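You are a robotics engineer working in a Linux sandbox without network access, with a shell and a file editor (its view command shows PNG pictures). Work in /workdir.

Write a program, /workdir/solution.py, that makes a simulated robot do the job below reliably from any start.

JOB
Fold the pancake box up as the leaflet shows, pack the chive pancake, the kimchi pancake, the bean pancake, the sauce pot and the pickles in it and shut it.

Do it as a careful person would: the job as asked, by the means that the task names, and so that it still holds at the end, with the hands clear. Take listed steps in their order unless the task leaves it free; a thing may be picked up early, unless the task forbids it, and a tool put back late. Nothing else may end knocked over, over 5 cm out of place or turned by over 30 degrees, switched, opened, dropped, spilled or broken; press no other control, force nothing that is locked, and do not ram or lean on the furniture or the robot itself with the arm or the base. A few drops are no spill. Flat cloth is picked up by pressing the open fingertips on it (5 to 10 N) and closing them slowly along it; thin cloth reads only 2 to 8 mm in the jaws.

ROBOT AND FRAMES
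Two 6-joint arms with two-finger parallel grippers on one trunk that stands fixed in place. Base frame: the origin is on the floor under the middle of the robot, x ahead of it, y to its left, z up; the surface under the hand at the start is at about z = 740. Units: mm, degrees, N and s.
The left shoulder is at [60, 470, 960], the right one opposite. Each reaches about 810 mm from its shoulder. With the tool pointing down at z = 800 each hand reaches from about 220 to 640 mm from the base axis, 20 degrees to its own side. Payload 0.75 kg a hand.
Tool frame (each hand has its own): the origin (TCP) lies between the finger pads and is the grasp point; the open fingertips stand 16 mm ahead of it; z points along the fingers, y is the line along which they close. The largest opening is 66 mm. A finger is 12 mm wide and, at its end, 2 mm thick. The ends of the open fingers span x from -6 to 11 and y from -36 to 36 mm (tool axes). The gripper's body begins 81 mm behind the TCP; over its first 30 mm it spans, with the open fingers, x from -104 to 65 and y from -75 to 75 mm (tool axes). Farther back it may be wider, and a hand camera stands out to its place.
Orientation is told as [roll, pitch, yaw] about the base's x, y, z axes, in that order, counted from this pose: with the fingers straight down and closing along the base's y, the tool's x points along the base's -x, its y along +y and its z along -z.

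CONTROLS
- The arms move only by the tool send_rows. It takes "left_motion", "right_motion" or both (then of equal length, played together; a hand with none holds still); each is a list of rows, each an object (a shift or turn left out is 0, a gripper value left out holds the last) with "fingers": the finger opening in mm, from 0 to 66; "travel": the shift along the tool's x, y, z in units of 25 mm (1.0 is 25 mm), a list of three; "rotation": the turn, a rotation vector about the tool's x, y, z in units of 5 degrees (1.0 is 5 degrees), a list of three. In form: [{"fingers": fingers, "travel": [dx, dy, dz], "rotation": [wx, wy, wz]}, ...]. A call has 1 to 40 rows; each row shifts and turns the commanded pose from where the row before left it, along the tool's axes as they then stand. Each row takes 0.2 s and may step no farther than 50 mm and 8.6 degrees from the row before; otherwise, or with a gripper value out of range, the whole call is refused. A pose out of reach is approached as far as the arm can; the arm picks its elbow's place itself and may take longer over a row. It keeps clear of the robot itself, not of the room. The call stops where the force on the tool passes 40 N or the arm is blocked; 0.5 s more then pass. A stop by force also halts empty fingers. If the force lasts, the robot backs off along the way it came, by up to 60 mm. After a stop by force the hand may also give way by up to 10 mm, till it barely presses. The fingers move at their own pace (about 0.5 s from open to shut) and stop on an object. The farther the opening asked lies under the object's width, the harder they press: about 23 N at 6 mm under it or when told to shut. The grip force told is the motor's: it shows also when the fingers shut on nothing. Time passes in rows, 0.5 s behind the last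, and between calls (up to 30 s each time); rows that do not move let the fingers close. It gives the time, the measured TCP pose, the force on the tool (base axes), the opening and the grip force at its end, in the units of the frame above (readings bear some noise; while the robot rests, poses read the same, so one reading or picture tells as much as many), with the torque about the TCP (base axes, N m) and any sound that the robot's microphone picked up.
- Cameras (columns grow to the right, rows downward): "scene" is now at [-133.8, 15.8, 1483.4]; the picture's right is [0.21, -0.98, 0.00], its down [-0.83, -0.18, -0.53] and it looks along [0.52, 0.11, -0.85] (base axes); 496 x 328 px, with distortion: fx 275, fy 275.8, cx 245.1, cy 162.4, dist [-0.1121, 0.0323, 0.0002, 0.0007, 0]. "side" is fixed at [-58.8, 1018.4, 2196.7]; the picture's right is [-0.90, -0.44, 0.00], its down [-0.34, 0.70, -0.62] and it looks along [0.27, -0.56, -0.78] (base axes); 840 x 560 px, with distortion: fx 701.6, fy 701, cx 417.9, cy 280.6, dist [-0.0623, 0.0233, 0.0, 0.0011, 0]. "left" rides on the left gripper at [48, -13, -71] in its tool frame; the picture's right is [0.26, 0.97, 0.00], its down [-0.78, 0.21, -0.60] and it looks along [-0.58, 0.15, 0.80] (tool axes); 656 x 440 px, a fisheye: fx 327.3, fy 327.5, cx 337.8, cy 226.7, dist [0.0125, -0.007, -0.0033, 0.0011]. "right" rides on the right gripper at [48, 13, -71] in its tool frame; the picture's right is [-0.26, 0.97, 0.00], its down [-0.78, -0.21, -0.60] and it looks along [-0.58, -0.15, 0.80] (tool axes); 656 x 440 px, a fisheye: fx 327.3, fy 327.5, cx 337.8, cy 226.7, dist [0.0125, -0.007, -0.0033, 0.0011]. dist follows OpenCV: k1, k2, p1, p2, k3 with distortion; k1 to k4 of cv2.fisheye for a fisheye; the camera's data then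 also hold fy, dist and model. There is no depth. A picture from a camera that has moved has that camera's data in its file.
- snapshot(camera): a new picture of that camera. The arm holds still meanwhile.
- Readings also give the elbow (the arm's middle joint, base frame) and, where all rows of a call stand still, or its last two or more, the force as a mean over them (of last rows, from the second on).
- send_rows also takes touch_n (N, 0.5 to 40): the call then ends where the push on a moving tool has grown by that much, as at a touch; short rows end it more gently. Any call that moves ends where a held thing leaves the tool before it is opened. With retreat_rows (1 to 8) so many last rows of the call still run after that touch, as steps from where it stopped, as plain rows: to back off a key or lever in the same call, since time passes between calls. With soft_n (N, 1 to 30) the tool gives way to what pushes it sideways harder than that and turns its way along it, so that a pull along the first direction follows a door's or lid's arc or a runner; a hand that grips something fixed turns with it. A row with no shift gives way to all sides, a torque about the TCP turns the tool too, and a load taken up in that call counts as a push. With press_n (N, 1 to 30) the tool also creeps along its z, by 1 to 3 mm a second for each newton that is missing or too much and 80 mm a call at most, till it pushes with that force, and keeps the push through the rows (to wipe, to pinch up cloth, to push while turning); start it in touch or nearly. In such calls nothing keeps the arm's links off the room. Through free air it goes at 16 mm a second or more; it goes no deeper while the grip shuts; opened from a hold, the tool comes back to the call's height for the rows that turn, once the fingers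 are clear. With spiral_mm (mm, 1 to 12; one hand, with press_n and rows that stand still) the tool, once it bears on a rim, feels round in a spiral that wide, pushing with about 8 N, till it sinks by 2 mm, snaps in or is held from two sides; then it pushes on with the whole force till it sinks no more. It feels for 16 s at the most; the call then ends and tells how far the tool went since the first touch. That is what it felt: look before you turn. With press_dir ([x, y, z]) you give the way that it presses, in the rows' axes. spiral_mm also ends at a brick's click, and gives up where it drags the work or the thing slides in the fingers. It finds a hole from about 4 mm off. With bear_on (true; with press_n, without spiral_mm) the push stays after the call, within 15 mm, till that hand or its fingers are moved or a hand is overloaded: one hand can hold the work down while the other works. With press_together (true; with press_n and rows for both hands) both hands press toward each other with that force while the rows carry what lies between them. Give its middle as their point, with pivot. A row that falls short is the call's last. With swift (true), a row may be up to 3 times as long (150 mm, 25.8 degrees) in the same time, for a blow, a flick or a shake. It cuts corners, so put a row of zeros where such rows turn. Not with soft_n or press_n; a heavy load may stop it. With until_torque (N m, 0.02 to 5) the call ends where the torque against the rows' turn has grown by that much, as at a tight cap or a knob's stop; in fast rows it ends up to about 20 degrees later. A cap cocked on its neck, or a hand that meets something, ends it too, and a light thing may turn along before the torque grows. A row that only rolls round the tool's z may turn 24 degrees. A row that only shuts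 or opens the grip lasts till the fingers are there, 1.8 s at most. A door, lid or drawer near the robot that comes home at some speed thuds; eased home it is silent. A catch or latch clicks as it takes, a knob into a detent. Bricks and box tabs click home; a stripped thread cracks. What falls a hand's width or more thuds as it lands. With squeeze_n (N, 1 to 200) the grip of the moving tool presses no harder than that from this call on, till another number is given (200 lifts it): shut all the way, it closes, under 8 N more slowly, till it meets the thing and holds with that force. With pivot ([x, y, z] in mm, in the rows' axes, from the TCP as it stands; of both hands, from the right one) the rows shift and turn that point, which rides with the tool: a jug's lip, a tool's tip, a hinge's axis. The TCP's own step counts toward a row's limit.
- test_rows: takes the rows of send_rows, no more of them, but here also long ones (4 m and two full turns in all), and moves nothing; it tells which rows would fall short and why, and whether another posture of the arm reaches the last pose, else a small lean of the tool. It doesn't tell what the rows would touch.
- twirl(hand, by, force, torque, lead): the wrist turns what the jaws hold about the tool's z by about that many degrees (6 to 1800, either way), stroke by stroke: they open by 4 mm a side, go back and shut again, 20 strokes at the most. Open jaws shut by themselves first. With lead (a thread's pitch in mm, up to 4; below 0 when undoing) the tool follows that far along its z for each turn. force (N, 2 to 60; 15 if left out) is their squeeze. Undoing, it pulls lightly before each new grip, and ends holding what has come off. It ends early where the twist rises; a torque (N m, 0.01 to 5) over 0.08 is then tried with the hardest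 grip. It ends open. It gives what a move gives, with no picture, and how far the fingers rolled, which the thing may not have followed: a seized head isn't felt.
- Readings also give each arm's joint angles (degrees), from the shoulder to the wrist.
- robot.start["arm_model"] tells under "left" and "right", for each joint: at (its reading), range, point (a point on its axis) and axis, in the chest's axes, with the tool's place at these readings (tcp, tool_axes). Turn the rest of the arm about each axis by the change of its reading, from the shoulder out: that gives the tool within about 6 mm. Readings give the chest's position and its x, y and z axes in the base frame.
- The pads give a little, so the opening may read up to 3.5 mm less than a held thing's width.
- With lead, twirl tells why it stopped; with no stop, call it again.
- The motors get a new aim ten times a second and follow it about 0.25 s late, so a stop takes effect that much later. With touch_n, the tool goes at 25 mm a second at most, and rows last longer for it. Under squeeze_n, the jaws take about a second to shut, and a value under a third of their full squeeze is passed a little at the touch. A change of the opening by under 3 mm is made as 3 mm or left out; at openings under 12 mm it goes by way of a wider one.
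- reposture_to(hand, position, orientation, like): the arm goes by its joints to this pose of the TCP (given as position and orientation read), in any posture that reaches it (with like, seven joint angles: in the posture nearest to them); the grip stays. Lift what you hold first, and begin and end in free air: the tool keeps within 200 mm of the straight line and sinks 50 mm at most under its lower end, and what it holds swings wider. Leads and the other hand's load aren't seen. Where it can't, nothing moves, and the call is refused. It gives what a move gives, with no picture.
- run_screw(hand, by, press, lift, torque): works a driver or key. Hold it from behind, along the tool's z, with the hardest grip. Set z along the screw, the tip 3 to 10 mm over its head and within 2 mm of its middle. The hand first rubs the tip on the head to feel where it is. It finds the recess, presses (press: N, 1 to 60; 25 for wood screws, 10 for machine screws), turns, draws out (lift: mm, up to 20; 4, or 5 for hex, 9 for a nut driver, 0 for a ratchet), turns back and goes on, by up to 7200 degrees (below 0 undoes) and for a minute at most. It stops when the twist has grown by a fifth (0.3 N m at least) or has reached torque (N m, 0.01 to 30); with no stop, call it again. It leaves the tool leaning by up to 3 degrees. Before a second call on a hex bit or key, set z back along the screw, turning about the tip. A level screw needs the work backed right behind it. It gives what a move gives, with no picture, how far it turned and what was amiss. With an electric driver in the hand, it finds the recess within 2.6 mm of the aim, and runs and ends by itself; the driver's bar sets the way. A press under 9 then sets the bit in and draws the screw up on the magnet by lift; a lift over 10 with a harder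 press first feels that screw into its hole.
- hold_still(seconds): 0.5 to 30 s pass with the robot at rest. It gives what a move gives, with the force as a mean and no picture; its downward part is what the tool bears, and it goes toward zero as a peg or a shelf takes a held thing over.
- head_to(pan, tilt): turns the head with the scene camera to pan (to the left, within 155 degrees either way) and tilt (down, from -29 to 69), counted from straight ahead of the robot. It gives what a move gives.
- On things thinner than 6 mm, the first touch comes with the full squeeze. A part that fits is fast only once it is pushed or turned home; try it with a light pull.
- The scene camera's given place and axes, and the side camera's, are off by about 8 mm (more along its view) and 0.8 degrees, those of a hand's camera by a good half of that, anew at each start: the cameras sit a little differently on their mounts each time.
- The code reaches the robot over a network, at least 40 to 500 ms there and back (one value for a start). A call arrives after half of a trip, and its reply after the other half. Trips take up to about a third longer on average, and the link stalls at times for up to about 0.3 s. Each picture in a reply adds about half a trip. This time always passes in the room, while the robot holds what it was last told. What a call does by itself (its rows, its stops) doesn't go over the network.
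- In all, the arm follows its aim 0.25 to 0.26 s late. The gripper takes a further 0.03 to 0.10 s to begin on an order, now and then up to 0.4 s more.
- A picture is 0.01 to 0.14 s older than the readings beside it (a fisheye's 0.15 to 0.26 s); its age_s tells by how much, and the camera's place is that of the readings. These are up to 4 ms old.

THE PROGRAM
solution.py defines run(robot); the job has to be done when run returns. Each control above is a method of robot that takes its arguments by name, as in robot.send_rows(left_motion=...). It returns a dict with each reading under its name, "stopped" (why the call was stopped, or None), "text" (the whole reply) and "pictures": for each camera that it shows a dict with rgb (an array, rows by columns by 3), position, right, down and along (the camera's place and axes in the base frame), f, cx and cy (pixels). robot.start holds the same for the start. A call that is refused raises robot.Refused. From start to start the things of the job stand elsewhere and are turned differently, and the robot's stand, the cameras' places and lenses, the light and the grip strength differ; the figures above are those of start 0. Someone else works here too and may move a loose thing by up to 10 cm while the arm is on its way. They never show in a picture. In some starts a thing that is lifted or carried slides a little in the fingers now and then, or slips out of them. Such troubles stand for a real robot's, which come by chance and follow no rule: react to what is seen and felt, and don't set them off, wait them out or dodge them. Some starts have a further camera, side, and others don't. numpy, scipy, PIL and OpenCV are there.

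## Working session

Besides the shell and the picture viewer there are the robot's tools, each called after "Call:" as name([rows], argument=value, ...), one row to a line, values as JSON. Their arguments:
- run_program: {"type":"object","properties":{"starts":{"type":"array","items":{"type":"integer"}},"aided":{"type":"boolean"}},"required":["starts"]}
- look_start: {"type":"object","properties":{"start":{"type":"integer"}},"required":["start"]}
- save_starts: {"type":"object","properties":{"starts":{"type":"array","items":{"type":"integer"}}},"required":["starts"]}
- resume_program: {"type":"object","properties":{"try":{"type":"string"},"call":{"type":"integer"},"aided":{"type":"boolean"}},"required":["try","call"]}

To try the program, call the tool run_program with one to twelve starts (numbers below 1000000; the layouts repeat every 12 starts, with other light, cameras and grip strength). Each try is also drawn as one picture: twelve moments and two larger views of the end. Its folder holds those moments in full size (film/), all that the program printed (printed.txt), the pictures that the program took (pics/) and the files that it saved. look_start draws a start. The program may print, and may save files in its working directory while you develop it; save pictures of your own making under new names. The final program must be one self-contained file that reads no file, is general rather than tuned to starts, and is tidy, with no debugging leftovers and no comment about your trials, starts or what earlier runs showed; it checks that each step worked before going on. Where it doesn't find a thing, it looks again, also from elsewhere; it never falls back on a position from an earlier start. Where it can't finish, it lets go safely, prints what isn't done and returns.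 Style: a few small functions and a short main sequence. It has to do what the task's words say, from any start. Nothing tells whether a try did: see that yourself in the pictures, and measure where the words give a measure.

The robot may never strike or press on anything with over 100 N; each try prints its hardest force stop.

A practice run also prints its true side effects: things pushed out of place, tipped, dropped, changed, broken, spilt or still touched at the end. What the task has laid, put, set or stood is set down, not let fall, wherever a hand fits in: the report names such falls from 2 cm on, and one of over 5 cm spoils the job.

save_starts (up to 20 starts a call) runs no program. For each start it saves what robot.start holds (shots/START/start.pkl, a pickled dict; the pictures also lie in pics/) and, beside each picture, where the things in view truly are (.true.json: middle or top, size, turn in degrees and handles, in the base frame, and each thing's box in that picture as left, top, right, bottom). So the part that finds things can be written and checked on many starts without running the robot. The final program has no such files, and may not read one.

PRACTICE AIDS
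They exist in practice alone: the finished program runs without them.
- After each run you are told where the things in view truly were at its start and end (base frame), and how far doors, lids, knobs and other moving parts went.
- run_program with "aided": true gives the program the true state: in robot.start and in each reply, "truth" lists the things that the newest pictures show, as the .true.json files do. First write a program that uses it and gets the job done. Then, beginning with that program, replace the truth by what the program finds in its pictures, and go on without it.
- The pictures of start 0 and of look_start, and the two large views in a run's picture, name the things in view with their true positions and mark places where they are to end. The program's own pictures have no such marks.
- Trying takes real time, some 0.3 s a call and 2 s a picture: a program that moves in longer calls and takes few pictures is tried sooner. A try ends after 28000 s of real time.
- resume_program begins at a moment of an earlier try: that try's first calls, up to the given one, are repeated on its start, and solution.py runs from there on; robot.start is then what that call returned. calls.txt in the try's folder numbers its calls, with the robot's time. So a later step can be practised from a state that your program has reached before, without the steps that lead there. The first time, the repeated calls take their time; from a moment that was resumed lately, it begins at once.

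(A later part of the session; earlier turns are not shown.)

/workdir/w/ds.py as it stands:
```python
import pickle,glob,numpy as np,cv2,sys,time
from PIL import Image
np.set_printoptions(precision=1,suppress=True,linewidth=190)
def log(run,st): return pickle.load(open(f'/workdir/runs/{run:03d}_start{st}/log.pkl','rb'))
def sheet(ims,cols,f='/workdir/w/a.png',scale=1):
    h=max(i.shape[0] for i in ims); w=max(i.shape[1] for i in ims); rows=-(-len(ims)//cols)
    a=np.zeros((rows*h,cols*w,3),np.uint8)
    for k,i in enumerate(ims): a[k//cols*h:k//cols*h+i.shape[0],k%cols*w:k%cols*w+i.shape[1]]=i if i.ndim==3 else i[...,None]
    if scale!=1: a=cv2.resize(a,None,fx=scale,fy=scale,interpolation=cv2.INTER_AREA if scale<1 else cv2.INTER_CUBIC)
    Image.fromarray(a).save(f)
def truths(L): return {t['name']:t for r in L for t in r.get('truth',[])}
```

```bash
cd /workdir/w; cat fold.py
```

```text
# ---------------------------------------------------------------- holding and moving the box

def heel(axes):
    """How far a slanted fingertip's lower corner lies under its middle."""
    return 5 * abs(axes[2, 0])


def hold(rig, arm, x, y, tilt, z=4, force=18):
    """Pin the box to the table with shut fingertips."""
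    axes = rig.tilted(arm, *tilt)
    spot = pose([x, y, z + heel(axes)], axes)
    rig.approach(arm, spot.moved(10 * Z))
    rig.go(arm, spot, spot.pushing(-force * Z), step=5)


def work(rig, arm, *poses, step=3, wait=1):
    """Move one hand while the other, which holds the box, leans against its push."""
    holder, plan = rig.other(arm), rig.line(arm, poses, step)
    against = [(holder.aim, holder.gap, holder.push * Z - 0.6 * push * [1, 1, 0]) for _, _, push in plan]
    rig.play({arm: plan, holder: against}, wait)


def insist(rig, arm, most, seconds):
    """Push harder, up to `most` newtons, till the fingers are where they should be; then let the crease set."""
    for _ in range(4):
        aim = rig.aimed(arm)
        way = unit(aim.push)
        lag = (aim.at - rig.reached(arm).at) @ way
        give = unit(arm.push) @ arm.compliance() @ unit(arm.push)
        if lag < 1 or aim.push @ way > most - 0.05:
            break
        work(rig, arm, aim.pushing(aim.push + min(lag / give, most / 4, most - aim.push @ way) * way))
    rig.call("hold_still", seconds=seconds)


def on_the_way(frame, x, share):
    """The box's frame when it has made this share of the way to lie square, x in front of the robot."""
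    return frame.moved(share * np.array([x - frame.origin[0], -frame.origin[1], -atan(*frame.axes[1::-1, 0])]))


def place(rig, x):
    """Drag the box, under a fingertip of each hand, till it lies square, x in front of the robot."""
    spots = {rig.front: pose([0, -45, 5], rig.tilted(rig.front, -8, 15, 0)),
             rig.back: pose([20, 270, 5], rig.tilted(rig.back, 0, 0, 0))}
    for _ in range(5):
        start, goal = rig.frame, on_the_way(rig.frame, x, 1)
        shift, turn = np.linalg.norm(goal.origin - start.origin), acos(start.axes[0, 0])
        rig.say(f'place {shift:.0f} {turn:.1f}')  #DEV
        if shift < 9 and turn < 2:
            return
        rig.travel({arm: spot.above(15) for arm, spot in spots.items()})
        rig.play({arm: rig.line(arm, [spot, spot.pushing(-9 * Z)], 4) for arm, spot in spots.items()})
        plans = {arm: [] for arm in spots}
        for share in np.linspace(0, 1, int(shift / 6 + turn) + 3):
            rig.frame = on_the_way(start, x, share)
            for arm, spot in spots.items():
                friction = 4 * unit(goal.world(spot.at) - start.world(spot.at))
                plans[arm].append((arm.inverse(*rig.frame.world_pose(spot), arm.aim), 0, friction - 9 * Z))
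        rig.play(plans, 3)
        rig.say('drag', rig.back); rig.say('drag', rig.front)  #DEV
        watch(rig, *rig.arms)
        look(rig)
    raise Trouble("the box does not slide to where both hands reach it")


# ---------------------------------------------------------------- folding

def crease(rig, arm, name, least, pin, bend):
    """Pin the box and bend a crease, a little farther each time, till it stays at `least` degrees or more."""
    holder = rig.other(arm)
    for extra in (0, 4, 7, 9, 10):
        if not holder.push.any():
            pin(rig)
            look(rig)
        if holder.push.any():
            bend(extra)
            watch(rig, arm)
            look(rig, name)
            if rig.angles[name] >= least - extra / 3:
                return
    raise Trouble(f"the box's {name} does not stay folded")


def prying(hinge, out, length, axes, lift, push):
    """Poses that press an open finger on a flat panel's edge, lift it by friction, and let it go."""
    def finger(reach, z, slope, inward=0, upward=0):
        return pose(hinge + reach * out + (z + heel(axes)) * Z, lean(out, slope) @ axes, 66, out, upward * Z - inward * out)
    r = length - 1
    return ([finger(r + 7, 10, 10), finger(r + 6, 0, 10, 0, -3), finger(r, 0, 10, 0.4 * push, -3), finger(r, 0, 12, push, -2)],
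            [finger(r * cos(a), r * sin(a), 12 + a / 3, push, lift * min(a / 18, 1) - push * sin(a)) for a in range(6, 37, 6)],
            [finger(r * cos(25), r * sin(25), 20, 0.6 * push), finger(r, r * sin(12), 20), finger(r + 7, r * sin(12), 20)])


def pry(rig, arm, *panel):
    """Bend a flat panel just enough that a fingertip fits under it."""
    touch, lift, release = prying(*panel)
    rig.approach(arm, touch[0])
    for _ in range(3):
        work(rig, arm, *touch[1:], step=2)
        rig.say('in', arm)  #DEV
        work(rig, arm, *lift, step=5, wait=3)
        rig.say('lift', arm)  #DEV
        slipped = (rig.reached(arm).at - lift[-1].at) @ lift[-1].push > 0.45 * arm.push @ arm.compliance() @ arm.push
        rig.say(f'slip {(rig.reached(arm).at - lift[-1].at) @ lift[-1].push / (arm.push @ arm.compliance() @ arm.push):.2f}')  #DEV
        work(rig, arm, *release, step=5)
        if not slipped:
            return


def on_edge(hinge, out, length, axes, angle, force, hug):
    """An open finger under a panel's edge at this angle, pushing it on with `force` and toward its crease with `hug`."""
    along, onward = cos(angle) * out + sin(angle) * Z, cos(angle) * Z - sin(angle) * out
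    edge, steep = hinge + 1.5 * Z + length * along - 1.5 * onward, max(angle, 62)
    tip = edge - min(np.interp(angle, [25, 70], [8, 13]), edge[2]) * (cos(steep) * out + sin(steep) * Z)
    return pose(tip + heel(axes) * Z, axes, np.interp(angle, [20, 90], [60, 30]), out,
                force * onward - np.interp(angle, [30, 70], [min(hug, 3 * force), 0]) * along)


ENDS = {"far": 1, "near": -1}
SIDE_TILTS = {"near": ((0, 20, 90), (0, 36, 65)), "far": ((0, 38, 90), (0, 36, 105))}


def on_side(rig, end, angle, force):
    out = ENDS[end] * X
    axes = lean(out, np.interp(angle, [50, 110], [22, 8])) @ rig.tilted(rig.back, *SIDE_TILTS[end][0])
    return on_edge(101.5 * out + 50 * Y, out, 48.2, axes, angle, force, 6)


def fold_side(rig, end):
    """Raise a side and bend it far over, so that it springs back to upright."""
    arm, name, out = rig.back, end + " side", ENDS[end] * X

    def bend(extra):
        now = rig.angles.get(name, 0)
        first, most = max(8, now - 15), 152 + extra * (now > 60)
        if now < 8:
            pry(rig, arm, 101.5 * out + 50 * Y, out, 48.2, rig.tilted(arm, *SIDE_TILTS[end][0]), 7, 17)
        rig.approach(arm, on_side(rig, end, first, 0).moved(8 * out), 110 * (now >= 8))
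        work(rig, arm, on_side(rig, end, first, 0),
             *[on_side(rig, end, a, np.interp(a, [first - 4, first + 25, 135, 150], [0, 6.5, 6.5, 9]))
               for a in np.linspace(first + 2, most, 15)], step=6)
        rig.say('arc', arm)  #DEV
        insist(rig, arm, 13 + extra / 2, 5)
        rig.say('held', arm)  #DEV
        work(rig, arm, *[on_side(rig, end, a, max(0, a - 88) / 8.6) for a in range(140, 69, -10)], step=6)
        rig.angles.update({name: 88, end + " front ear": -18, end + " back ear": -18})

    def pin(_):
        place(rig, {"near": 460, "far": 370}[end])
        hold(rig, rig.front, 35 * ENDS[end], 0, SIDE_TILTS[end][1], force=23)
    watch(rig, *rig.arms)
    crease(rig, arm, name, 86, pin, bend)


EAR_TILTS = {"far": ((7, 28, 71), (-27, 20, 90)), "near": ((27, 15, 35), (29, 28, 92))}


def propping(rig, holder, end, gap):
    """One fingertip on the floor of the box and, when wide open, the other against the inside of a side."""
    sign, y, axes = ENDS[end], 52 * rig.side(holder), rig.tilted(holder, *EAR_TILTS[end][1])
    span, z = 66 * abs(axes[:, 1]), 4 + heel(axes)
    return pose([sign * (98.5 + 0.14 * (z + span[2]) - span[0] - 5 * abs(axes[0, 0])), y, z], axes, gap, -sign * X)


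def on_ear(rig, arm, end, angle, force):
    """Shut fingers behind an ear's upper edge when the ear stands at this angle."""
    out, way, axes = ENDS[end] * X, rig.side(arm) * Y, rig.tilted(arm, *EAR_TILTS[end][0])
    up, inward = sin(86) * Z + cos(86) * out, cos(86) * Z - sin(86) * out
    along, onward = cos(angle) * way + sin(angle) * inward, cos(angle) * inward - sin(angle) * way
    shaft = 18 * axes[:, 2] / (axes[:, 2] @ up)
    edge = 101.5 * out + 93.3 * way + 1.5 * Z + 46 * up + (np.interp(angle, [0, 60], [42, 36]) + shaft @ along / 2) * along
    return pose(edge - max(9, 4 - shaft @ onward) * onward - shaft, axes, push=force * onward)


def tap_side(rig, arm, end):
    """Nudge a side, which the prop has eased outward, upright again."""
    sign, axes = ENDS[end], rig.aimed(arm).axes
    shaft = 15 * axes[:, 2] / axes[2, 2]
    touch = pose([sign * (103 + max(8 - sign * shaft[0], 4)), -85 - shaft[1], 34], axes)
    rig.go(arm, on_ear(rig, arm, end, 20, 0), touch.moved(22 * sign * X))
    work(rig, arm, touch.pushing(-2 * sign * X))
    rig.say('tap', arm)  #DEV
    work(rig, arm, touch.moved(22 * sign * X))


def fold_ear(rig, arm, end):
    """Turn an ear far in, so that it springs back to square, while the other hand props its side."""
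    name, most, least = (end + " back ear", 160, 90) if arm is rig.back else (end + " front ear", 143, 80)
    holder = rig.other(arm)

    def bend(extra):
        first = 45 if rig.angles.get(name, 0) > 60 else -40
        rig.go(holder, propping(rig, holder, end, 66).pushing(-14 * Z), step=3)
        rig.travel({arm: on_ear(rig, arm, end, first, 0)}, 75)
        work(rig, arm, *[on_ear(rig, arm, end, a, np.interp(a, [-20, 10], [0, 1.6]))
                         for a in np.linspace(first + 10, most + extra, 15)], step=9)
        insist(rig, arm, 4, 3)
        rig.say('held', arm)  #DEV
        work(rig, arm, *[on_ear(rig, arm, end, a, max(0, a - 85) / 38) for a in np.linspace(135, 70, 6)], step=9)
        rig.go(holder, propping(rig, holder, end, 40).pushing(-14 * Z), step=3)
        if arm is rig.front:
            tap_side(rig, arm, end)
        rig.angles[name] = least + 5

    def pin(_):
        place(rig, 395)
        loose = propping(rig, holder, end, 40)
        rig.approach(holder, loose.moved(10 * Z))
        rig.go(holder, loose, loose.pushing(-14 * Z), step=3)
    watch(rig, *rig.arms)
    crease(rig, arm, name, least, pin, bend)


def on_front(angle, force):
    axes = lean(-Y, np.interp(angle, [50, 95], [22, 0])) @ lean(-X, 10) @ DOWN
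    return on_edge(-96.5 * Y, -Y, 100.5, axes, angle, force, 3)


def pin_for_front(rig):
    place(rig, 395)
    hold(rig, rig.back, 13, 38, (8, 27, 68))


def raise_front(rig):
    """Bend the front wall up against the ears."""
    arm = rig.front

    def bend(extra):
        pry(rig, arm, -96.5 * Y, -Y, 100.5, DOWN, 3.3, 9 + extra / 4)
        work(rig, arm, on_front(4, 0).moved(-8 * Y))
        work(rig, arm, on_front(4, 0), on_front(4, 1),
             *[on_front(a, np.interp(a, [5, 35], [1, 3.3])) for a in np.linspace(10, 95, 12)], step=8, wait=8)
        rig.say('up', arm)  #DEV
        work(rig, arm, *[on_front(a, np.interp(a, [50, 95], [0, 3.3])) for a in np.linspace(90, 35, 6)], step=8)
        rig.angles["front"] = 47
    watch(rig, *rig.arms)
    crease(rig, arm, "front", 38, pin_for_front, bend)


def rolling():
    """Poses that push the front wall upright, and the inner wall over its top and down inside."""
    axes = lean(-X, 10) @ DOWN

    def upright_at(a):
        onward = np.array([0, sin(a), cos(a)])
        return pose([0, -96.5 - 86 * cos(a), 1.5 + 86 * sin(a)] - 4 * onward, lean(-Y, np.interp(a, [60, 95], [25, 0])) @ axes,
                    np.interp(a, [40, 95], [0, 30]), Y, np.interp(a, [45, 90], [0, 3]) * onward)

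    def over_at(a):
        along, onward = np.array([0, sin(a), cos(a)]), np.array([0, cos(a), -sin(a)])
        tip = [0, -96.5 + 6.5 * sin(a / 2), 50.7 + 6.5 * cos(a / 2)] + 34 * along - 2 * onward
        gap = np.interp(a, [20, 70], [30, 46]) if a < 90 else tip[1] + np.interp(a, [90, 130], [104, 99])
        return pose(tip - np.interp(a, [20, 90], [5, 0]) * Y, axes, gap, Y, np.interp(a, [0, 80, 110, 160], [3, 7, 7, 0]) * onward)
    return [upright_at(a) for a in np.linspace(42, 90, 6)], [over_at(a) for a in range(30, 141, 10)]


def lock_front(rig):
    """Roll the inner wall over the ears, pinch the double wall and press its tabs home."""
    arm, (up, over) = rig.front, rolling()
    axes = over[0].axes

    def bend(_):
        rig.approach(arm, up[0].moved(-25 * Y))
        work(rig, arm, *up, step=8)
        rig.say('up', arm)  #DEV
        work(rig, arm, *over, step=5)
        rig.say('over', arm)  #DEV
        work(rig, arm, pose([0, -85, 20], axes, 28), pose([0, -85, 7], axes, 28, push=-5 * Z))
        rig.say('down', arm)  #DEV
        work(rig, arm, pose([0, -93.3, 7], axes, 8), pose([0, -93.3, 7], axes), step=2, wait=5)
        rig.say('shut', arm)  #DEV
        work(rig, arm, pose([0, -93.3, 4], axes, push=-6 * Z), step=2, wait=5)
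        pinched = arm.opening < 12
        work(rig, arm, pose([0, -93.3, 8], axes, 22), wait=5)
        rig.go(arm, pose([0, -93.3, 70], axes, 22))
        if pinched:
            rig.approach(arm, pose([0, -93.3, 62], axes), 0)
            rig.go(arm, pose([0, -93.3, 54], axes, push=-10 * Z), pose([0, -93.3, 54], axes, push=-26 * Z), step=3, wait=3)
            rig.say('press', arm)  #DEV
        rig.angles = dict.fromkeys([*rig.angles, "top", "inner"], 89.5)
    crease(rig, arm, "front", 80, pin_for_front, bend)


def pin_for_lid(rig):
    hold(rig, rig.front, 0, 0, (0, 25, 90))


def raise_back(rig):
    """Bend the back wall up by the far end of the lid."""
    arm = rig.back

    def hook(a):
        return pose([0, 96.5 + 247.5 * cos(a), 2 + 247.5 * sin(a)], lean(Y, np.interp(a, [40, 95], [48, 36])) @ DOWN, 66, Y)

    def bend(extra):
        pry(rig, arm, 96.5 * Y, Y, 271.5, DOWN, 1.2, 7 + extra / 3)
        work(rig, arm, hook(1).moved(30 * Y), hook(1), step=8)
        work(rig, arm, *map(hook, np.linspace(3, 103, 14)), step=14, wait=15)
        rig.say('up', arm)  #DEV
        work(rig, arm, *map(hook, np.linspace(95, 38, 8)), step=14)
        rig.go(arm, rig.aimed(arm).backed(50))
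        rig.angles.update(back=33, lid=12)
    watch(rig, *rig.arms)
    place(rig, 395)
    crease(rig, arm, "back", 20, pin_for_lid, bend)


def jaws(rig, name, along, swing, roll, spot, gap, sink=0):
    """Jaws that reach round a rim of the lid, at a spot (outward, upward) from the crease of the panel there."""
    _, out, crease_at, _ = PANELS[name]
    axis = np.cross(out, Z)
    y = rot(axis, roll) @ Z
    z = rot(y, swing) @ rot(axis, roll) @ -out
    at = (crease_at + spot[0]) * out + along * abs(axis) + (1.5 + spot[1]) * Z
    at, *ends = folded("lid", at + [0 * Z, np.cross(z, y), -y, z], {**rig.angles, "back": rig.angles["back"] - sink})
    return pose(at, (ends - at).T, gap)


def twist(rig, name, along, swing, most, sink=0):
    """Take a wing or the flap between the fingers and turn it about its crease."""
    arm = rig.back

    def grip(a, gap=0):
        spot = (27 - sink / 2) * np.array([cos(a), sin(a)])
        return jaws(rig, name, along, swing, a, spot, gap, np.interp(a, [55, most], [0, sink]))
    rig.travel({arm: grip(0, 60).backed(50)}, 265)
    rig.go(arm, grip(0, 60))
    rig.settle(arm)
    rig.go(arm, grip(0), wait=4)
    rig.say('grip', arm)  #DEV
    if arm.opening > 1:
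        rig.go(arm, *map(grip, np.linspace(0, most, 8)), wait=5)
        rig.say('twist', arm)  #DEV
        rig.go(arm, *map(grip, np.linspace(most, most - 56, 4)))
        rig.angles[name] = 0.52 * most
    loose = rig.aimed(arm).moved(0, gap=24)
    rig.go(arm, loose, wait=3)
    rig.go(arm, loose.backed(45))


def squeeze(rig, name, most):
    """Press a half-folded wing nearly flat on the lid, with one finger behind the lid."""
    arm, sign = rig.back, ENDS[name.split()[0]]

    def grip(a, more):
        tip, edge = np.array([-23, -1.5]), 40 * np.array([cos(a), sin(a)])
        roll = atan(*(edge - tip))
        spot = (tip + edge) / 2 + np.clip(roll / 8, -3, 3) * np.array([cos(roll), -sin(roll)])
        return jaws(rig, name, 293, sign * (90 - 0.37 * roll), -roll, spot, np.linalg.norm(edge - tip) + more)
    wide = jaws(rig, name, 293, sign * 87, -10, (-3, 20), 66)
    rig.travel({arm: wide.backed(85)}, 250)
    rig.go(arm, wide)
    rig.settle(arm)
    rig.go(arm, grip(73, -2).moved(0, gap=66), grip(73, -2), wait=3)
    rig.say('touch', arm)  #DEV
    rig.go(arm, *[grip(a, np.interp(a, [73, 150], [-2, -5])) for a in np.linspace(73, most, 9)], step=4, wait=25)
    rig.say('squeeze', arm)  #DEV
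    rig.go(arm, grip(135, -2), grip(112, -1), grip(92, 2), wide, step=4, wait=3)
    rig.go(arm, wide.backed(85))
    rig.angles[name] = 88


def fold_wing(rig, end):
    name = end + " wing"
    crease(rig, rig.back, name, 55, pin_for_lid, lambda extra: twist(rig, name, 292, 68 * ENDS[end], 130))
    crease(rig, rig.back, name, 84, pin_for_lid, lambda extra: squeeze(rig, name, 156 + extra / 2))


def fold_flap(rig):
    crease(rig, rig.back, "flap", 50, pin_for_lid, lambda extra: twist(rig, "flap", -30, 20, 115 + extra, 20))


def fold_box(rig):
    for end in ("near", "far"):
        fold_side(rig, end)
    for arm in (rig.back, rig.front):
        for end in ENDS:
            fold_ear(rig, arm, end)
    raise_front(rig)
    lock_front(rig)
    raise_back(rig)
    for end in ENDS:
        fold_wing(rig, end)
    fold_flap(rig)
```

```bash
cd /workdir/w; cat pack.py steps.py dev.py mk.py dry.sh
```

```text
# ---------------------------------------------------------------- the food

LOOKOUTS = [(470, 370, 200, 0), (350, 250, 180, 0), (530, 420, 190, 25), (270, 400, 190, 0), (400, 520, 190, 10),
            (550, 240, 180, 25), (610, 450, 170, 25), (380, 370, 190, 10), (270, 570, 200, 0), (270, 220, 200, 0),
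            (320, 60, 200, 10), (420, 80, 200, 15)]
ANY_YAW = range(0, 180, 10)


def survey(rig, foods):
    """Look over the table with both hands till these foods have been seen."""
    missing = list(foods)
    for x, y, z, pitch in LOOKOUTS:
        goals = {arm: rig.at([x, y * np.sign(arm.shoulder[1]), TABLE + z], lean(-X, pitch) @ DOWN, 66)
                 for arm in rig.arms if y > 150 or arm is rig.front}
        rig.travel({arm: goal.above(headroom(rig, arm) + 20) for arm, goal in goals.items()}, headroom(rig, rig.back))
        for view in [hand_view(rig, arm) for arm in goals]:
            for food in list(missing):
                if place_seen := spot(view, food):
                    rig.foods[food] = place_seen[:2]
                    missing.remove(food)
        if not missing:
            return
    raise Trouble(f"the {missing[0].name} is not to be seen")


def headroom(rig, arm):
    """How high an arm's fingertips must go to pass over the box."""
    return 235 if arm is rig.back and "back" in rig.angles else 80 if rig.angles else 50


def grip_for(arm, middle, yaws, pitch):
    """The easiest tool axes of this pitch that reach a spot with the jaws along one of the yaws, or None."""
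    options = []
    for axes in [upright(yaw + half) @ rot(Y, -pitch) for yaw in yaws for half in (0, 180)]:
        tips = middle, middle + 100 * Z
        q = np.max([abs(arm.inverse(tip, axes, EASY)) for tip in tips], 0)
        if max(np.linalg.norm(arm.wrist(tip, axes)) for tip in tips) < 582 and q[1] < 68 and q[4] < 120 and q[5] < 150:
            options.append((q[3] + q[5], axes))
    return min(options, key=lambda option: option[0], default=(0, None))[1]


def yaws_of(food, yaw):
    return [yaw] if food.length > food.width else ANY_YAW


def locate(rig, arm, food):
    """Find a food from close above, starting where it was last seen."""
    for _ in range(5):
        middle, yaw = rig.foods[food]
        grips = (grip_for(arm, middle, yaws, pitch) for yaws in (yaws_of(food, yaw), ANY_YAW) for pitch in range(0, 49, 8))
        axes = next((axes for axes in grips if axes is not None), None)
        if axes is None:
            raise Trouble(f"the {food.name} lies out of reach")
        above = rig.at(middle + 95 * Z + 22 * axes[:, 0] - 40 * axes[:, 2] * [1, 1, 0], axes, 66)
        far = np.linalg.norm((above.at - rig.aimed(arm).at)[:2]) > 60
        rig.travel({arm: above}, headroom(rig, arm) if far else 80)
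        place_seen = spot(hand_view(rig, arm), food, 3 * (abs(rig.frame.local(middle)) < 100).all())
        rig.say(f'locate {food.name} {place_seen and (place_seen[0] - middle, round(place_seen[2], 1))}')  #DEV
        if not place_seen:
            survey(rig, [food])
            continue
        rig.foods[food] = place_seen[:2]
        if np.linalg.norm(place_seen[0] - middle) < 25 and place_seen[2] < 5:
            return place_seen[:2]
    raise Trouble(f"the {food.name} is not to be seen clearly")


def carry(rig, arm, food, goal, yaws, steepest):
    """Pick a food up and set it down at `goal`. Tells whether the arm reaches both places."""
    middle, yaw = rig.foods[food]
    for pitch in range(0, steepest + 1, 4):
        take, leave = grip_for(arm, middle, yaws_of(food, yaw), pitch), grip_for(arm, goal, yaws, pitch)
        if take is not None and leave is not None:
            break
    else:
        return False
    depth = max(food.height - 14, 3 + heel(take))
    start, end = (rig.at(at + depth * Z + 8 * axes[:, 2] * [1, 1, 0], axes, 0) for at, axes in ((middle, take), (goal, leave)))
    rig.approach(arm, start.moved(25 * Z, gap=66), 60)
    rig.go(arm, start.moved(0, gap=66), step=8)
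    rig.say(f'down {pitch}', arm)  #DEV
    rig.go(arm, start, wait=8, squeeze_n=4)
    rig.say('grip', arm)  #DEV
    height = headroom(rig, arm)
    held = (abs(arm.opening - food.width + 2) < 6 and rig.go(arm, start.above(height), step=12, carrying=True)
            and rig.play({arm: rig.swing(arm, end.above(height), 20)}, carrying=True)
            and rig.go(arm, end.above(65), step=15, carrying=True) and arm.opening > food.width - 12)
    rig.say(f'carried {held}', arm); rig.truly([hand_view(rig, arm)], [])  #DEV
    if held:
        rig.settle(arm)
        rig.go(arm, end.moved(10 * Z), step=8)
        rig.go(arm, end, step=3, wait=2)
        rig.foods[food] = goal, atan(leave[1, 0], leave[0, 0])
        rig.say('set', arm)  #DEV
    loose = rig.aimed(arm).moved(0, gap=food.width + 6 if held else 66)
    rig.go(arm, loose, wait=4, squeeze_n=200)
    rig.go(arm, loose.above(70), step=10)
    return True


def rake(rig, arm, food):
    """Draw a food that lies too far off for a grip nearer, with both fingertips behind it."""
    middle, yaw = rig.foods[food]
    away = unit((middle - arm.shoulder) * [1, 1, 0])
    if food.length > food.width:
        away = max((rot(Z, yaw + turn) @ X for turn in (0, 90, 180, 270)), key=away.dot)
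    axes = upright(atan(away[1], away[0])) @ rot(Y, -34)
    behind = middle + (22 + max(food.width, food.length * abs(away @ rot(Z, yaw) @ X)) / 2) * away + 7 * Z
    rig.approach(arm, rig.at(behind + 25 * Z, axes, 40), 60)
    rig.go(arm, rig.at(behind, axes, 40), rig.at(behind - 100 * away, axes, 40), rig.at(behind - 90 * away, axes, 40), step=6)
    rig.foods[food] = middle - 90 * away, yaw


def work_room(rig):
    """Points of the table that the box passes over, and that the hands come close to as they fold it."""
    frames = [on_the_way(rig.frame, x, share) for x, share in ((460, 0.4), (460, 0.7), (460, 1), (415, 1), (370, 1))]
    hands = on_the_way(rig.frame, 395, 1).world([(x, y, 0) for x in (-40, 20) for y in (-215, 400, 430, 460)])
    return cKDTree(np.vstack([frame.world(card({}).edges[:, 0]) for frame in frames] + [hands]))


def set_aside(rig, arm, food):
    """Move a food to the nearest free spot within easy reach."""
    spots = rig.table
    room = work_room(rig).query(spots)[0]
    for other, (middle, _) in rig.foods.items():
        if other is not food:
            room = np.minimum(room, np.linalg.norm(spots - middle, axis=1) - other.length / 2)
    reach = np.linalg.norm((spots - arm.shoulder)[:, :2], axis=1)
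    cost = (np.linalg.norm(spots - rig.foods[food][0], axis=1) + 30 * np.maximum(0, food.length / 2 + 32 - room)
            + 30 * np.maximum(0, abs(reach - 420) - 130))
    if not carry(rig, arm, food, spots[cost.argmin()], ANY_YAW, 32):
        rake(rig, arm, food)


def arm_for(rig, food):
    return rig.arms[int(rig.foods[food][0][1] < 0)]


def clear_table(rig):
    """Find the food, and move what lies in the way of the folding."""
    survey(rig, FOODS)
    for food in FOODS:
        arm, room = arm_for(rig, food), work_room(rig)

        def in_the_way(middle, yaw):
            half = (food.length - food.width) / 2 * rot(Z, yaw) @ X
            return room.query([middle - half, middle + half])[0].min() < food.width / 2 + 18
        tries = 0
        while in_the_way(*rig.foods[food]) and in_the_way(*locate(rig, arm, food)):
            if (tries := tries + 1) > 4:
                raise Trouble(f"the {food.name} stays in the way")
            set_aside(rig, arm, food)
            locate(rig, arm, food)


SLOTS = [(42, 31, 90), (-42, 31, 90), (0, -48, 90), (59, -47, 50), (-59, -47, 130)]


def pack(rig, food):
    """Lay a food in its slot in the box; the slots of the long pancakes are on the side of the arm that brings them."""
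    arm, (x, y, turn) = arm_for(rig, food), SLOTS[FOODS.index(food)]
    flip = rig.side(arm) if food.height < 20 else -rig.side(arm)
    for _ in range(6):
        watch(rig, *rig.arms)
        look(rig)
        other = rig.other(arm)
        rig.travel({other: rig.aimed(other).moved(90 * rig.side(other) * Y)}, 0)
        goal, way = rig.frame.world([x, flip * y, 3]), rig.frame.axes @ rot(Z, flip * turn) @ X
        locate(rig, arm, food)
        if not carry(rig, arm, food, goal, [atan(way[1], way[0])], 16):
            set_aside(rig, arm, food)
        middle, yaw = locate(rig, arm, food)
        if np.linalg.norm(middle - goal) < 8 and (food.length == food.width or abs(way @ rot(Z, yaw) @ Y) < sin(10)):
            return
    raise Trouble(f"the {food.name} does not get into the box")


# ---------------------------------------------------------------- shutting

def on_lid(angle):
    """A finger behind the lid, when back wall and lid together have turned by this angle."""
    at = folded("lid", np.array([-40, 295, -2]), {"back": min(angle - 6, 93), "lid": max(6, angle - 93)})
    axes = lean(-X, 10) @ lean(Y, np.interp(angle, [40, 150], [50, 45])) @ DOWN
    return pose(at, axes, np.interp(angle, [150, 163], [66, 0]), Y, np.interp(angle, [140, 145], [0, -3]) * Z)


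def lower_lid(rig):
    """Swing the lid over till its wings are inside and its flap is just above the front wall."""
    arm, first = rig.back, rig.angles["back"] + rig.angles["lid"] - 7
    hold(rig, rig.front, 0, -94, (-5, 45, 20), 52, 10)
    rig.travel({arm: on_lid(first).moved(50 * Y)}, 250)
    rig.go(arm, *map(on_lid, np.linspace(first, 100, 12)), step=10)
    rig.go(arm, *map(on_lid, range(105, 141, 5)), step=5)
    rig.say('at140', arm)  #DEV
    lifted = rig.aimed(rig.front).above(66)
    rig.go(rig.front, lifted, lifted.moved(10 * Z - 45 * Y))
    rig.go(arm, *map(on_lid, np.linspace(145, 163, 4)), step=5)
    rig.say('low', arm)  #DEV
    rig.angles.update(back=90, lid=73)


def fork(lid, flap, more=0):
    """One fingertip on the lid and the other on the flap, when their creases stand at these angles."""
    angles = {"back": 90, "lid": lid, "flap": flap}
    upper, lower = folded("lid", np.array([35, 298, 0]), angles), folded("flap", np.array([35, 350, 0]), angles)
    span = upper - lower
    return pose(upper + Z, lean(-Y, atan(span[2], span[1])) @ DOWN, np.linalg.norm(span) + more, Y)


def tuck_flap(rig):
    """Bend the flap in behind the front wall and press the lid home, with a finger behind the box as a stop."""
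    arm, ready = rig.front, fork(73, min(rig.angles["flap"], 75) - 3, 4)
    rig.travel({arm: ready.moved(15 * Z)})
    rig.go(arm, ready, step=8)
    rig.say('fork', arm)  #DEV
    stop = pose([0, 100, 36], rig.aimed(rig.back).axes)
    rig.go(rig.back, rig.aimed(rig.back).above(110), stop.moved([0, 25, 60]), stop.moved(25 * Y), stop.pushing(-2 * Y), step=10)
    work(rig, arm, *[fork(73, flap, -2).pushing((flap - 55) / 8 * Y) for flap in (60, 75, 90, 104)], wait=3)
    rig.say('push', arm)  #DEV
    work(rig, arm, *[fork(lid, flap, -2).pushing([0, 5, -2]) for lid, flap in ((77, 102), (81, 97))], step=2)
    rig.say('in', arm)  #DEV
    work(rig, arm, fork(82, 20).pushing(-3 * Z), fork(90, 0).pushing(-5 * Z), fork(90, 0).pushing(-10 * Z), wait=10)
    rig.say('press', arm)  #DEV
    rig.play({hand: rig.line(hand, [rig.aimed(hand).above(80).moved(20 * Y)], 10) for hand in rig.arms})
    rig.angles.update(lid=90, flap=90)


def shut(rig):
    watch(rig, *rig.arms)
    look(rig, "lid")
    lower_lid(rig)
    watch(rig, rig.front)
    look(rig)
    tuck_flap(rig)
    watch(rig, *rig.arms)
    look(rig, "lid")
    rig.call("snapshot", camera="scene")  #DEV
    if rig.angles["back"] + rig.angles["lid"] < 177:
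        raise Trouble("the lid does not stay down")


def start(rig):
    rig.call("head_to", pan=0, tilt=52)
    if not any(calibrate(rig) for _ in range(3)):
        raise Trouble("the hands' pictures of the box do not agree")
    rig.anchor()

STEPS = [("start", start), ("clear", clear_table), ("nside", fold_side, "near"), ("fside", fold_side, "far"),
         *[(a[0] + e[0] + "ear", lambda rig, a, e: fold_ear(rig, getattr(rig, a), e), a, e) for a in ("back", "front") for e in ENDS],
         ("front", raise_front), ("lock", lock_front), ("back", raise_back), ("fwing", fold_wing, "far"), ("nwing", fold_wing, "near"), ("flap", fold_flap),
         *[(f.name.split()[0], pack, f) for f in FOODS], ("shut", shut)]


import pickle, base64, zlib
KEEP=globals().get('KEEP',False)
from scipy.spatial import cKDTree
np.set_printoptions(precision=1,suppress=True,linewidth=190)
SHORT=lambda n:n.replace('pancake box','').strip().replace(' ','') or 'box'
def _cub(x,y,z,d=9):
    g=np.stack(np.meshgrid(*[np.linspace(a,b,int(abs(b-a)/d)+2) for a,b in(x,y,z)],indexing='ij'),-1); m=np.ones(g.shape[:3],bool); m[1:-1,1:-1,1:-1]=0; return g[m]
BODY=np.r_[_cub((-20,20),(-77,77),(-100,-73)),_cub((20,67),(-30,30),(-93,-72)),_cub((-110,-40),(-22,22),(-138,-92)),_cub((-38,25),(-35,35),(-225,-100))]
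def fingers(gap):
    out=[]
    for z in np.linspace(16.4,-73,24):
        x0=np.interp(-z,[-16.4,50,73],[-1,-26,-20]); x1=np.interp(-z,[-16.4,35,50,73],[9.3,20,29,20]); y0=(16.4-z)*.088; y1=np.interp(-z,[-16.4,10,35,57],[2,13,22,26])
        for x in np.linspace(x0,x1,7):
            out+=[(x,s*(gap/2+y0),z) for s in(1,-1)]+[(4+(x-4)*.4,s*(gap/2+y1),z) for s in(1,-1)]
    return np.array(out)
def cloud(arm,q,gap,links=True):
    t,R=arm.forward(q); tcp=t-R@TIP; w=tcp-HAND*R[:,2]; e=arm.shoulder+UPPER*(rot(Z,q[0])@rot(Y,q[1]+CRANK))[:,2]
    F=rot(Z,q[0])@rot(Y,q[1]+q[2])
    return np.r_[BODY@R.T+tcp,_cub((-28,28),(-32,32),(0,300),15)@F.T+e],fingers(gap)@R.T+tcp
def f0(v): return ','.join(f'{x:.0f}' for x in np.round(v)+0.)
class Dev(Rig):
    def __init__(s,robot):
        super().__init__(robot); s.truth={}; s.fresh=set(); s.log=[]; s.n=0; s.worst={}; s.looks=[]; s.known={}; s.recent={}; s.told={}; s.stand=None; s.step=''; s.mock=type(robot).__name__=='Mock'; s.note(robot.start)
    def __getstate__(s): return {k:v for k,v in s.__dict__.items() if k not in('robot','log','looks','mock')}
    def note(s,r):
        if 'truth' in r: s.fresh=set()
        for t in r.get('truth',[]):
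            n=SHORT(t['name'])
            if n=='box': s.tsense=np.sign(cos(t['yaw']))
            s.truth[n]=t; s.fresh.add(n)
        if 't' in r: s.t=r['t']; s.recent={}
        if 'truth' in r: s.recent.update(s.trueangles()); s.known.update(s.recent)
        s.log.append({**{k:v for k,v in r.items() if k!='pictures' or KEEP},'n':s.n,'step':s.step,'aim':[a.aim for a in s.arms],'q':[a.joints+a.offsets for a in s.arms]})
        for l in r.get('text','').split('\n'):
            if l and not l.startswith(('t:','left','right','chest','head','stopped','taken','stops so')) and 'picture' not in l and s.n>6: s.out('   ',s.n,l)
    def call(s,control,**k):
        if (type(s.robot).__name__=='Mock'): s.robot.rig=s
        r=super().call(control,**k); s.n+=1; s.note(r)
        if r.get('stopped'): s.out('  STOP',s.n,r['stopped'][:90])
        return r
    def low(s,key,v,lim):
        if v<lim: s.worst[key]=min(v,s.worst.get(key,1e9))
    def play(s,plans,wait=1,**k):
        if (type(s.robot).__name__=='Mock'):
          for i in range(max(map(len,plans.values()))):
            cl=[]
            for a in s.arms:
                q,gap,_=plans[a][min(i,len(plans[a])-1)] if a in plans else (a.aim,a.gap,0)
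                b,f=cloud(a,q,gap); c=np.r_[b,f]; cl.append(c); n='B' if a is s.back else 'F'
                if a not in plans: continue
                s.low(n+'reach',600-np.linalg.norm(a.wrist(*a.forward(q))),15); s.low(n+'q2',70-q[1],4); s.low(n+'q4',175-abs(q[3]),15); s.low(n+'q5',min(126-q[4],q[4]+105),6); s.low(n+'q6',175-abs(q[5]),10); s.low(n+'sing',abs(q[4]),6)
                s.low(n+'table',b[:,2].min()-740,15); s.low(n+'plat',np.hypot(np.maximum(c[:,0]-175,0),np.maximum(c[:,2]-833,0)).min(),45)
                s.low(n+'card',cKDTree(s.frame.world(walls(s.angles))).query(b)[0].min(),10)
                s.low(n+'leaf',np.min(np.where((abs(c[:,1])<330)&(c[:,2]<1020),615+(c[:,2]-740)*.4-c[:,0],99)),10)
            s.low('hands',cKDTree(cl[0]).query(cl[1],distance_upper_bound=40)[0].min(),25)
        return super().play(plans,wait,**k)
    def anchor(s):
        if not s.truth: return
        b=s.truth['box']; s.stand=(s.frame.origin.copy(),np.array(b['centre']),atan(-s.frame.axes[0,1],s.frame.axes[1,1])-b['yaw'])
    def mapped(s,c): return s.stand[0]+rot(Z,s.stand[2])@(c-s.stand[1])*[1,1,0]
    def trueframe(s):
        b=s.truth['box']; return Frame(s.mapped(b['centre']),rot(Z,b['yaw']+s.stand[2])@Y)
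    def trueangles(s):
        out={}
        for k in s.fresh:
            if 'now' in s.truth[k]:
                n=s.truth[k]['name'][12:].replace('lid ','').replace(' wall','').replace('wall ','')
                for a,b in(('far','right' if s.tsense>0 else 'left'),('near','left' if s.tsense>0 else 'right')): n=n.replace(b,a)
                out[n]=s.truth[k]['now']
        return out
    def before(s): s.prior=(s.frame.origin,s.frame.axes[:,1]),dict(s.angles)
    def truly(s,views,unsure,agree=None):
        if s.mock: s.say('look') if s.worst else None; return 999
        if agree is None: s.before()
        rec=dict(step=s.step,n=s.n,views=[(v.picture,v.origin,v.axes) for v in views],unsure=unsure,agree=agree,prior=s.prior[0],angles=s.prior[1],got=((s.frame.origin,s.frame.axes[:,1]),dict(s.angles)),q=[(a.joints+a.offsets,a.opening) for a in s.arms]); s.looks.append(rec)
        if agree is None: return
        seen=s.recent if s.truth else {}
        s.say(f'look[{agree}] '+' '.join(f'{k}={v:.0f}'+(f'/{seen[k]:.0f}' if k in seen else '') for k,v in s.angles.items() if k in unsure or k=='back' and 'lid' in unsure or k not in('top','inner') and abs(v-seen.get(k,v))>4))
        if not s.truth: return agree
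        f=s.trueframe(); rec.update(frame=(f.origin,f.axes[:,1]),true=dict(s.known),seen=dict(s.recent),truth=dict(s.truth))
        if np.linalg.norm(f.origin-s.frame.origin)>5: s.frame=f; s.out('  RESCUE frame')
        for k in unsure:
            if k!='lid' and abs(seen.get(k,s.angles[k])-s.angles[k])>6: s.angles[k]=seen[k]; s.out('  RESCUE',k)
        return 999
    def say(s,tag,arm=None):
        o=[f'{s.n} {tag}']
        if arm: a,r=s.aimed(arm),s.reached(arm); o+=['e',f0(r.at-a.at),'P',f0(a.push),'F',f0(arm.force@s.frame.axes),f'g{arm.opening:.0f}']
        if s.stand:
            f=s.trueframe(); d=[*s.frame.local(f.origin)[:2],atan(*(f.axes[:,0]@s.frame.axes)[1::-1]),s.truth['box']['tilt']]
            if max(map(abs,d))>1.5 and not s.mock: o+=['box',f0(d)]
        if s.worst: o+=['!!',s.step]+[f'{k}:{v:.0f}' for k,v in s.worst.items()]
        s.worst={}; s.out(*o)
    def out(s,*o):
        if s.mock: print(*o)
        else: print(*o,file=open('notes.txt','a'))
    def mark(s,name):
        s.say(f'== {name} t={s.t:.0f}'); pickle.dump((s.n,{**s.__getstate__(),'arms':[a.__dict__ for a in s.arms],'frame':s.frame.__dict__,'foods':{f.name:v for f,v in s.foods.items()}}),open(f'ck_{name}.pkl','wb'))
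def run(robot):
    g=Dev(robot); todo=STEPS
    if RESUME:
        name,blob=RESUME; d=pickle.loads(zlib.decompress(base64.b64decode(blob)))[1]
        for a,v in zip(g.arms,d.pop('arms')): a.__dict__.update(v)
        g.frame.__dict__.update(d.pop('frame')); g.__dict__.update(d); g.foods={f:g.foods[f.name] for f in FOODS if f.name in g.foods}; todo=STEPS[[f[0] for f in STEPS].index(name)+1:]
    try:
        for name,f,*args in todo:
            g.step=name; f(g,*args); g.mark(name)
            if name==UNTIL: break
    except Trouble as e: g.say(f'TROUBLE {e}'); print(g.step,'TROUBLE',e)
    finally: pickle.dump(g.log,open('log.pkl','wb')); pickle.dump(g.looks,open('looks.pkl','wb'))
# mk.py steps.py [resume=run:name] [until=name] [dry=7,0]
import zlib,sys,base64,glob,pickle,os
a=dict(x.split('=') for x in sys.argv[2:]); res=None
if 'resume' in a:
    r,n=a['resume'].split(':'); f=glob.glob(f'/workdir/runs/{r}*/ck_{n}.pkl')[0]; res=(n,base64.b64encode(zlib.compress(open(f,'rb').read()))); print('resume',f.split('/')[-2],'call',pickle.load(open(f,'rb'))[0])
src=''.join(open(f).read() for f in ['core.py','rig.py','box.py','see.py','room.py','eyes.py','fold.py','pack.py',*sys.argv[1].split('+'),'dev.py'])+f'\nRESUME={res!r}\nUNTIL={a.get("until")!r}\n'
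open('../solution.py','w').write(src)
if 'dry' in a:
    sys.path.insert(0,'/workdir'); import solution as S, numpy as np, json
    os.makedirs('/tmp/dry',exist_ok=True); os.chdir('/tmp/dry')
    class Mock:
        rig=None; wide=2
        class Refused(Exception): pass
        def __init__(s,i):
            s.start=pickle.load(open(f'/workdir/shots/{i}/start.pkl','rb')); s.start['truth']=json.load(open(f'/workdir/shots/{i}/pics/000_scene.true.json'))['things']; s.r={k:v for k,v in s.start.items() if k not in('pictures','text')}; s.r['stopped']=None
        def put(s,a,q,gap):
            t,R=a.forward(q); s.r.update({a.name+'_position':t-R@S.TIP,a.name+'_orientation':S.Rotation.from_matrix(R@S.DOWN).as_euler('xyz',degrees=True),a.name+'_joint angles':np.insert(q*a.signs,2,0),a.name+'_opening':gap})
        def send_rows(s,**k):
            if 'squeeze_n' in k: s.wide=50 if k['squeeze_n']<20 else 2
            for a in s.rig.arms:
                s.put(a,a.aim-a.offsets,max(a.gap,s.wide))
                for r in k.get(a.name+'_motion',[]):
                    s.r['t']+=.2
                    if np.linalg.norm(r['travel'])>2 or np.linalg.norm(r['rotation'])>1.72: print('REFUSED',s.rig.n,np.linalg.norm(r['travel'])*25,np.linalg.norm(r['rotation'])*5)
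            return dict(s.r)
        def reposture_to(s,hand,position,orientation,like):
            return dict(s.r)
        def __getattr__(s,n): return lambda **k:dict(s.r)
    def calibrate(g):
        S.head_view(g); b=g.truth['box']; g.frame=S.Frame(b['centre'],S.rot(S.Z,b['yaw'])@S.Y); g.table=S.PLAN[(abs(S.PLAN[...,0]-445)<150)&(abs(S.PLAN[...,1])<560)]; return True
    def spot(g,food,floor=0):
        t=g.truth[S.SHORT(food.name)]
        if g.step=='clear' and g.n<13+int(a.get('long',0)): return None
        return (*g.foods.get(food,(np.array([*t['centre'][:2],740.]),t['yaw'])),0)
    S.examine=lambda *a:99; S.calibrate=calibrate; S.spot=spot; S.hand_view=lambda g,arm:g; S.raw_view=lambda g,c:S.View({},S.X,S.DOWN)
    for i in eval('np.r_['+a['dry']+']'): print('--- start',i); S.run(Mock(i))
python3 mk.py "$@" 2>&1 | grep -E '!!|REF|---|resume|Error|line|TROUB|== shut' | sed 's/ e 0,0,0.*!!/ !!/; s/(array.*!!/!!/'
```

```bash
cd /workdir/w; cat l3.py l0.py; export OMP_NUM_THREADS=1 OPENBLAS_NUM_THREADS=1; time python3 l3.py 45 103,110 "'inner' in k['angles']" 2>&1 | cut -c1-170
```

```text
from l0 import *
class G: pass
from multiprocessing import Pool
def one(a):
  run,st=a; out=[]; E=[]; C=[]
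  for n,k in looks(run,st).items():
    if k.get('agree') is None or len(sys.argv)>3 and not eval(sys.argv[3]): continue
    g=G(); g.frame,g.angles=k['prior'],dict(k['angles']); V=k['views']; t=time.time(); U=k['unsure']
    c=examine(g,V,U); f=k['frame']; e=np.r_[f.local(g.frame.origin)[:2],atan(*(g.frame.axes[:,0]@f.axes)[1::-1])]; seen=k.get('seen',{}); E.append(e); C.append(c//len(V))
    bad=[m for m,v in g.angles.items() if m not in('top','inner') and seen.get(m,0)>-5 and abs(v-seen.get(m,v))>(3 if m in U else 7)]
    if bad or (abs(e)>[2.5,2.5,1]).any() or c<50*len(V): out.append(f"{st} {n} {k['step']} {c} {e} "+' '.join(f'{m}={g.angles[m]:.0f}/{seen[m]:.0f}' for m in bad))
  return '\n'.join(out[:9]+[f'{st} n={len(E)} bad={len(out)} mean {np.mean(E,0)} sd {np.std(E,0)} agree {sorted(C)[:4]}']) if E else ''
print(*Pool(2).map(one,[(int(sys.argv[1]),s) for s in eval('np.r_['+sys.argv[2]+']')]),sep='\n')
from ds import *
for f in('core','rig','box','see','eyes'): exec(compile(open(f+'.py').read(),f+'.py','exec'))
def looks(run,st):
    K=pickle.load(open(f'../runs/{run:03d}_start{st}/looks.pkl','rb'))
    for k in K: k['views']=[View(*v) for v in k['views']]; k['prior']=Frame(*k['prior']); k['frame']=Frame(*k['frame']) if 'frame' in k else k['prior']
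    return {k['n']:k for k in K}
def crop(v,c,w=110,px=330):
    g=np.stack(np.meshgrid(*[np.linspace(-1,1,px)*w]*2),-1); return np.uint8(v.colours(v.pixels(c)-g))
103 454 nwing 89 [ 0.2  1.6 -0.7] back=13/29
103 488 chive 242 [-1.   0.6 -0.1] lid=21/9
103 519 kimchi 239 [-0.9  0.8 -0.2] lid=21/9
103 549 bean 240 [-0.8  0.5 -0.1] lid=21/9
103 n=13 bad=4 mean [-0.   0.2 -0.3] sd [0.7 0.7 0.3] agree [89, 92, 105, 110]
110 344 lock 119 [ 1.3 -0.7 -0.1] far back ear=90/99
110 354 back 141 [ 0.8 -0.9 -0.2] far back ear=90/99
110 370 back 130 [ 0.9 -1.1 -0.4] far back ear=90/99
110 384 fwing 128 [-0.1 -1.2  0.3] far back ear=90/99
110 395 fwing 118 [ 0.9 -1.5  0.4] far back ear=90/99
110 406 nwing 122 [ 0.5 -0.7  0.1] far back ear=90/99
110 420 nwing 133 [-0.1 -0.8 -0.6] far back ear=90/99
110 434 nwing 133 [ 0.5 -0.6 -0. ] far back ear=90/99
110 448 nwing 125 [-0.1 -0.5 -0.2] far back ear=90/99
110 n=21 bad=12 mean [ 0.3 -0.5 -0.2] sd [0.4 0.5 0.2] agree [72, 112, 113, 113]
real	1m25.465s
user	2m30.066s
sys	0m0.143s
```

```bash
cd /workdir/w; cat lk.py lb.py lg.py; python3 lk.py 45 108,106,101,103 | cut -c1-200 | head -90
```

```text
from ds import *
run=int(sys.argv[1])
for s in eval(sys.argv[2]):
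    L=log(run,s); N={int(l.split()[0]):l.split() for l in open(f'../runs/{run:03d}_start{s}/notes.txt') if l[0].isdigit() and '==' not in l}; o=[]
    for r in L:
        if r['step']=='lock' and (r['n'] in N or 'heard' in r.get('text','')):
            T={t['name'][12:]:t.get('now') for t in r['truth']}; w=N.get(r['n'],['','-']); f=lambda *ks:'/'.join(f'{T[k]:.0f}' if k in T else '?' for k in ks)
            o.append(' '.join([w[1]]+([w[3],w[8]] if len(w)>8 and w[2]=='e' else [])+[f('front wall','wall top','inner wall'),'E'+f('left front ear','right front ear')]+['S'+f('left side','right side')]*(w[1] in('up','down'))+['CLICK']*r.get('text','').count('click')))
            if 'look' in w[1] and len(sys.argv)<4: break
    print(s,*o,sep='; ')
from l0 import *
from scipy.optimize import least_squares
def lidstate(r,box):
    T={t['name'][12:]:t for t in r.get('truth',[])}; f=Frame(box['centre'],rot(Z,box['yaw'])@Y); obs=[]
    for n,p,m in(('lid flap',348,'flap'),('lid',236.3,'lid')):
        if n in T: obs.append((m,p,T[n]['now'] if m=='flap' else 0,f.local(np.array(T[n]['centre']))[1:]))
    if not obs: return f"{T['back wall']['now']:.0f}/?" if 'back wall' in T else '?'
    def res(a): return np.r_[np.concatenate([folded(m,np.array([0,p,1.5]),dict(back=a[0],lid=a[1],flap=fl))[1:]-c for m,p,fl,c in obs]),[9*(a[i]-T[n]['now']) for i,n in enumerate(('back wall','lid')) if n in T]]
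    a=least_squares(res,[20,30]).x; return f'{a[0]:.0f}/{a[1]:.0f}'+('' if 'lid' in T or 'back wall' in T else '~')
if __name__=='__main__':
  run=int(sys.argv[1])
  for s in eval(sys.argv[2]):
    L=log(run,s); N={int(l.split()[0]):l.split()[1] for l in open(f'../runs/{run:03d}_start{s}/notes.txt') if l[0].isdigit() and 'slip' not in l and '==' not in l}; o=[]; box=None
    for r in L:
        box=next((t for t in r.get('truth',[]) if t['name']=='pancake box'),box)
        if r['step'] in sys.argv[3].split(',') and (r['n'] in N or N.get(r['n']-1)=='lift'): o.append(N.get(r['n'],'rel')[:5]+' '+lidstate(r,box))
    print(s,*o,sep='; ')
from ds import *
# lg.py run start from to : truth angles per call
L=log(int(sys.argv[1]),int(sys.argv[2]))
for r in L:
    if int(sys.argv[3])<=r['n']<=int(sys.argv[4]): print(r['n'],r.get('t'),*[f"{t['name'][12:].replace(' ','')}={t['now']:.0f}" for t in r.get('truth',[]) if 'now' in t and (len(sys.argv)<6 or any(k in t['name'] for k in sys.argv[5].split(',')))])
108; up 0,3,2 g28 90/5/4 E90/90 S84/?; over 1,9,26 g32 93/54/34 E116/116; down 0,0,0 g30 92/58/30 E116/116 S84/?; shut 0,0,0 g0 91/66/16 E100/100; press -17,-14,-34 g0 48/52/15 E84/83; place 49/49/15 
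106; up -2,3,2 g27 90/6/4 E90/90 S?/88; over -1,-1,5 g32 88/98/30 E90/90; down 1,0,12 g28 88/97/52 E90/90 S?/90; shut 0,4,11 g18 89/86/78 E90/90; look[116] 51/55/44 E?/87
101; up 2,2,3 g27 88/6/4 E90/89 S90/?; over 2,1,5 g33 88/98/31 E90/90; down 0,1,0 g28 89/97/59 E90/90 S90/?; shut 1,1,2 g8 90/71/110 E90/90; press -2,-3,-3 g0 90/70/108 E90/90; look[86] 90/70/108 E90/
103; up -1,1,1 g28 87/9/4 E89/89 S?/86; over -1,-1,1 g32 89/98/36 E91/91; down -1,-1,2 g27 90/98/59 E90/90 S?/90; shut 0,-1,3 g8 90/72/108 E90/90; press -1,-2,-2 g0 90/84/95 E90/90 CLICK CLICK; look[1
```

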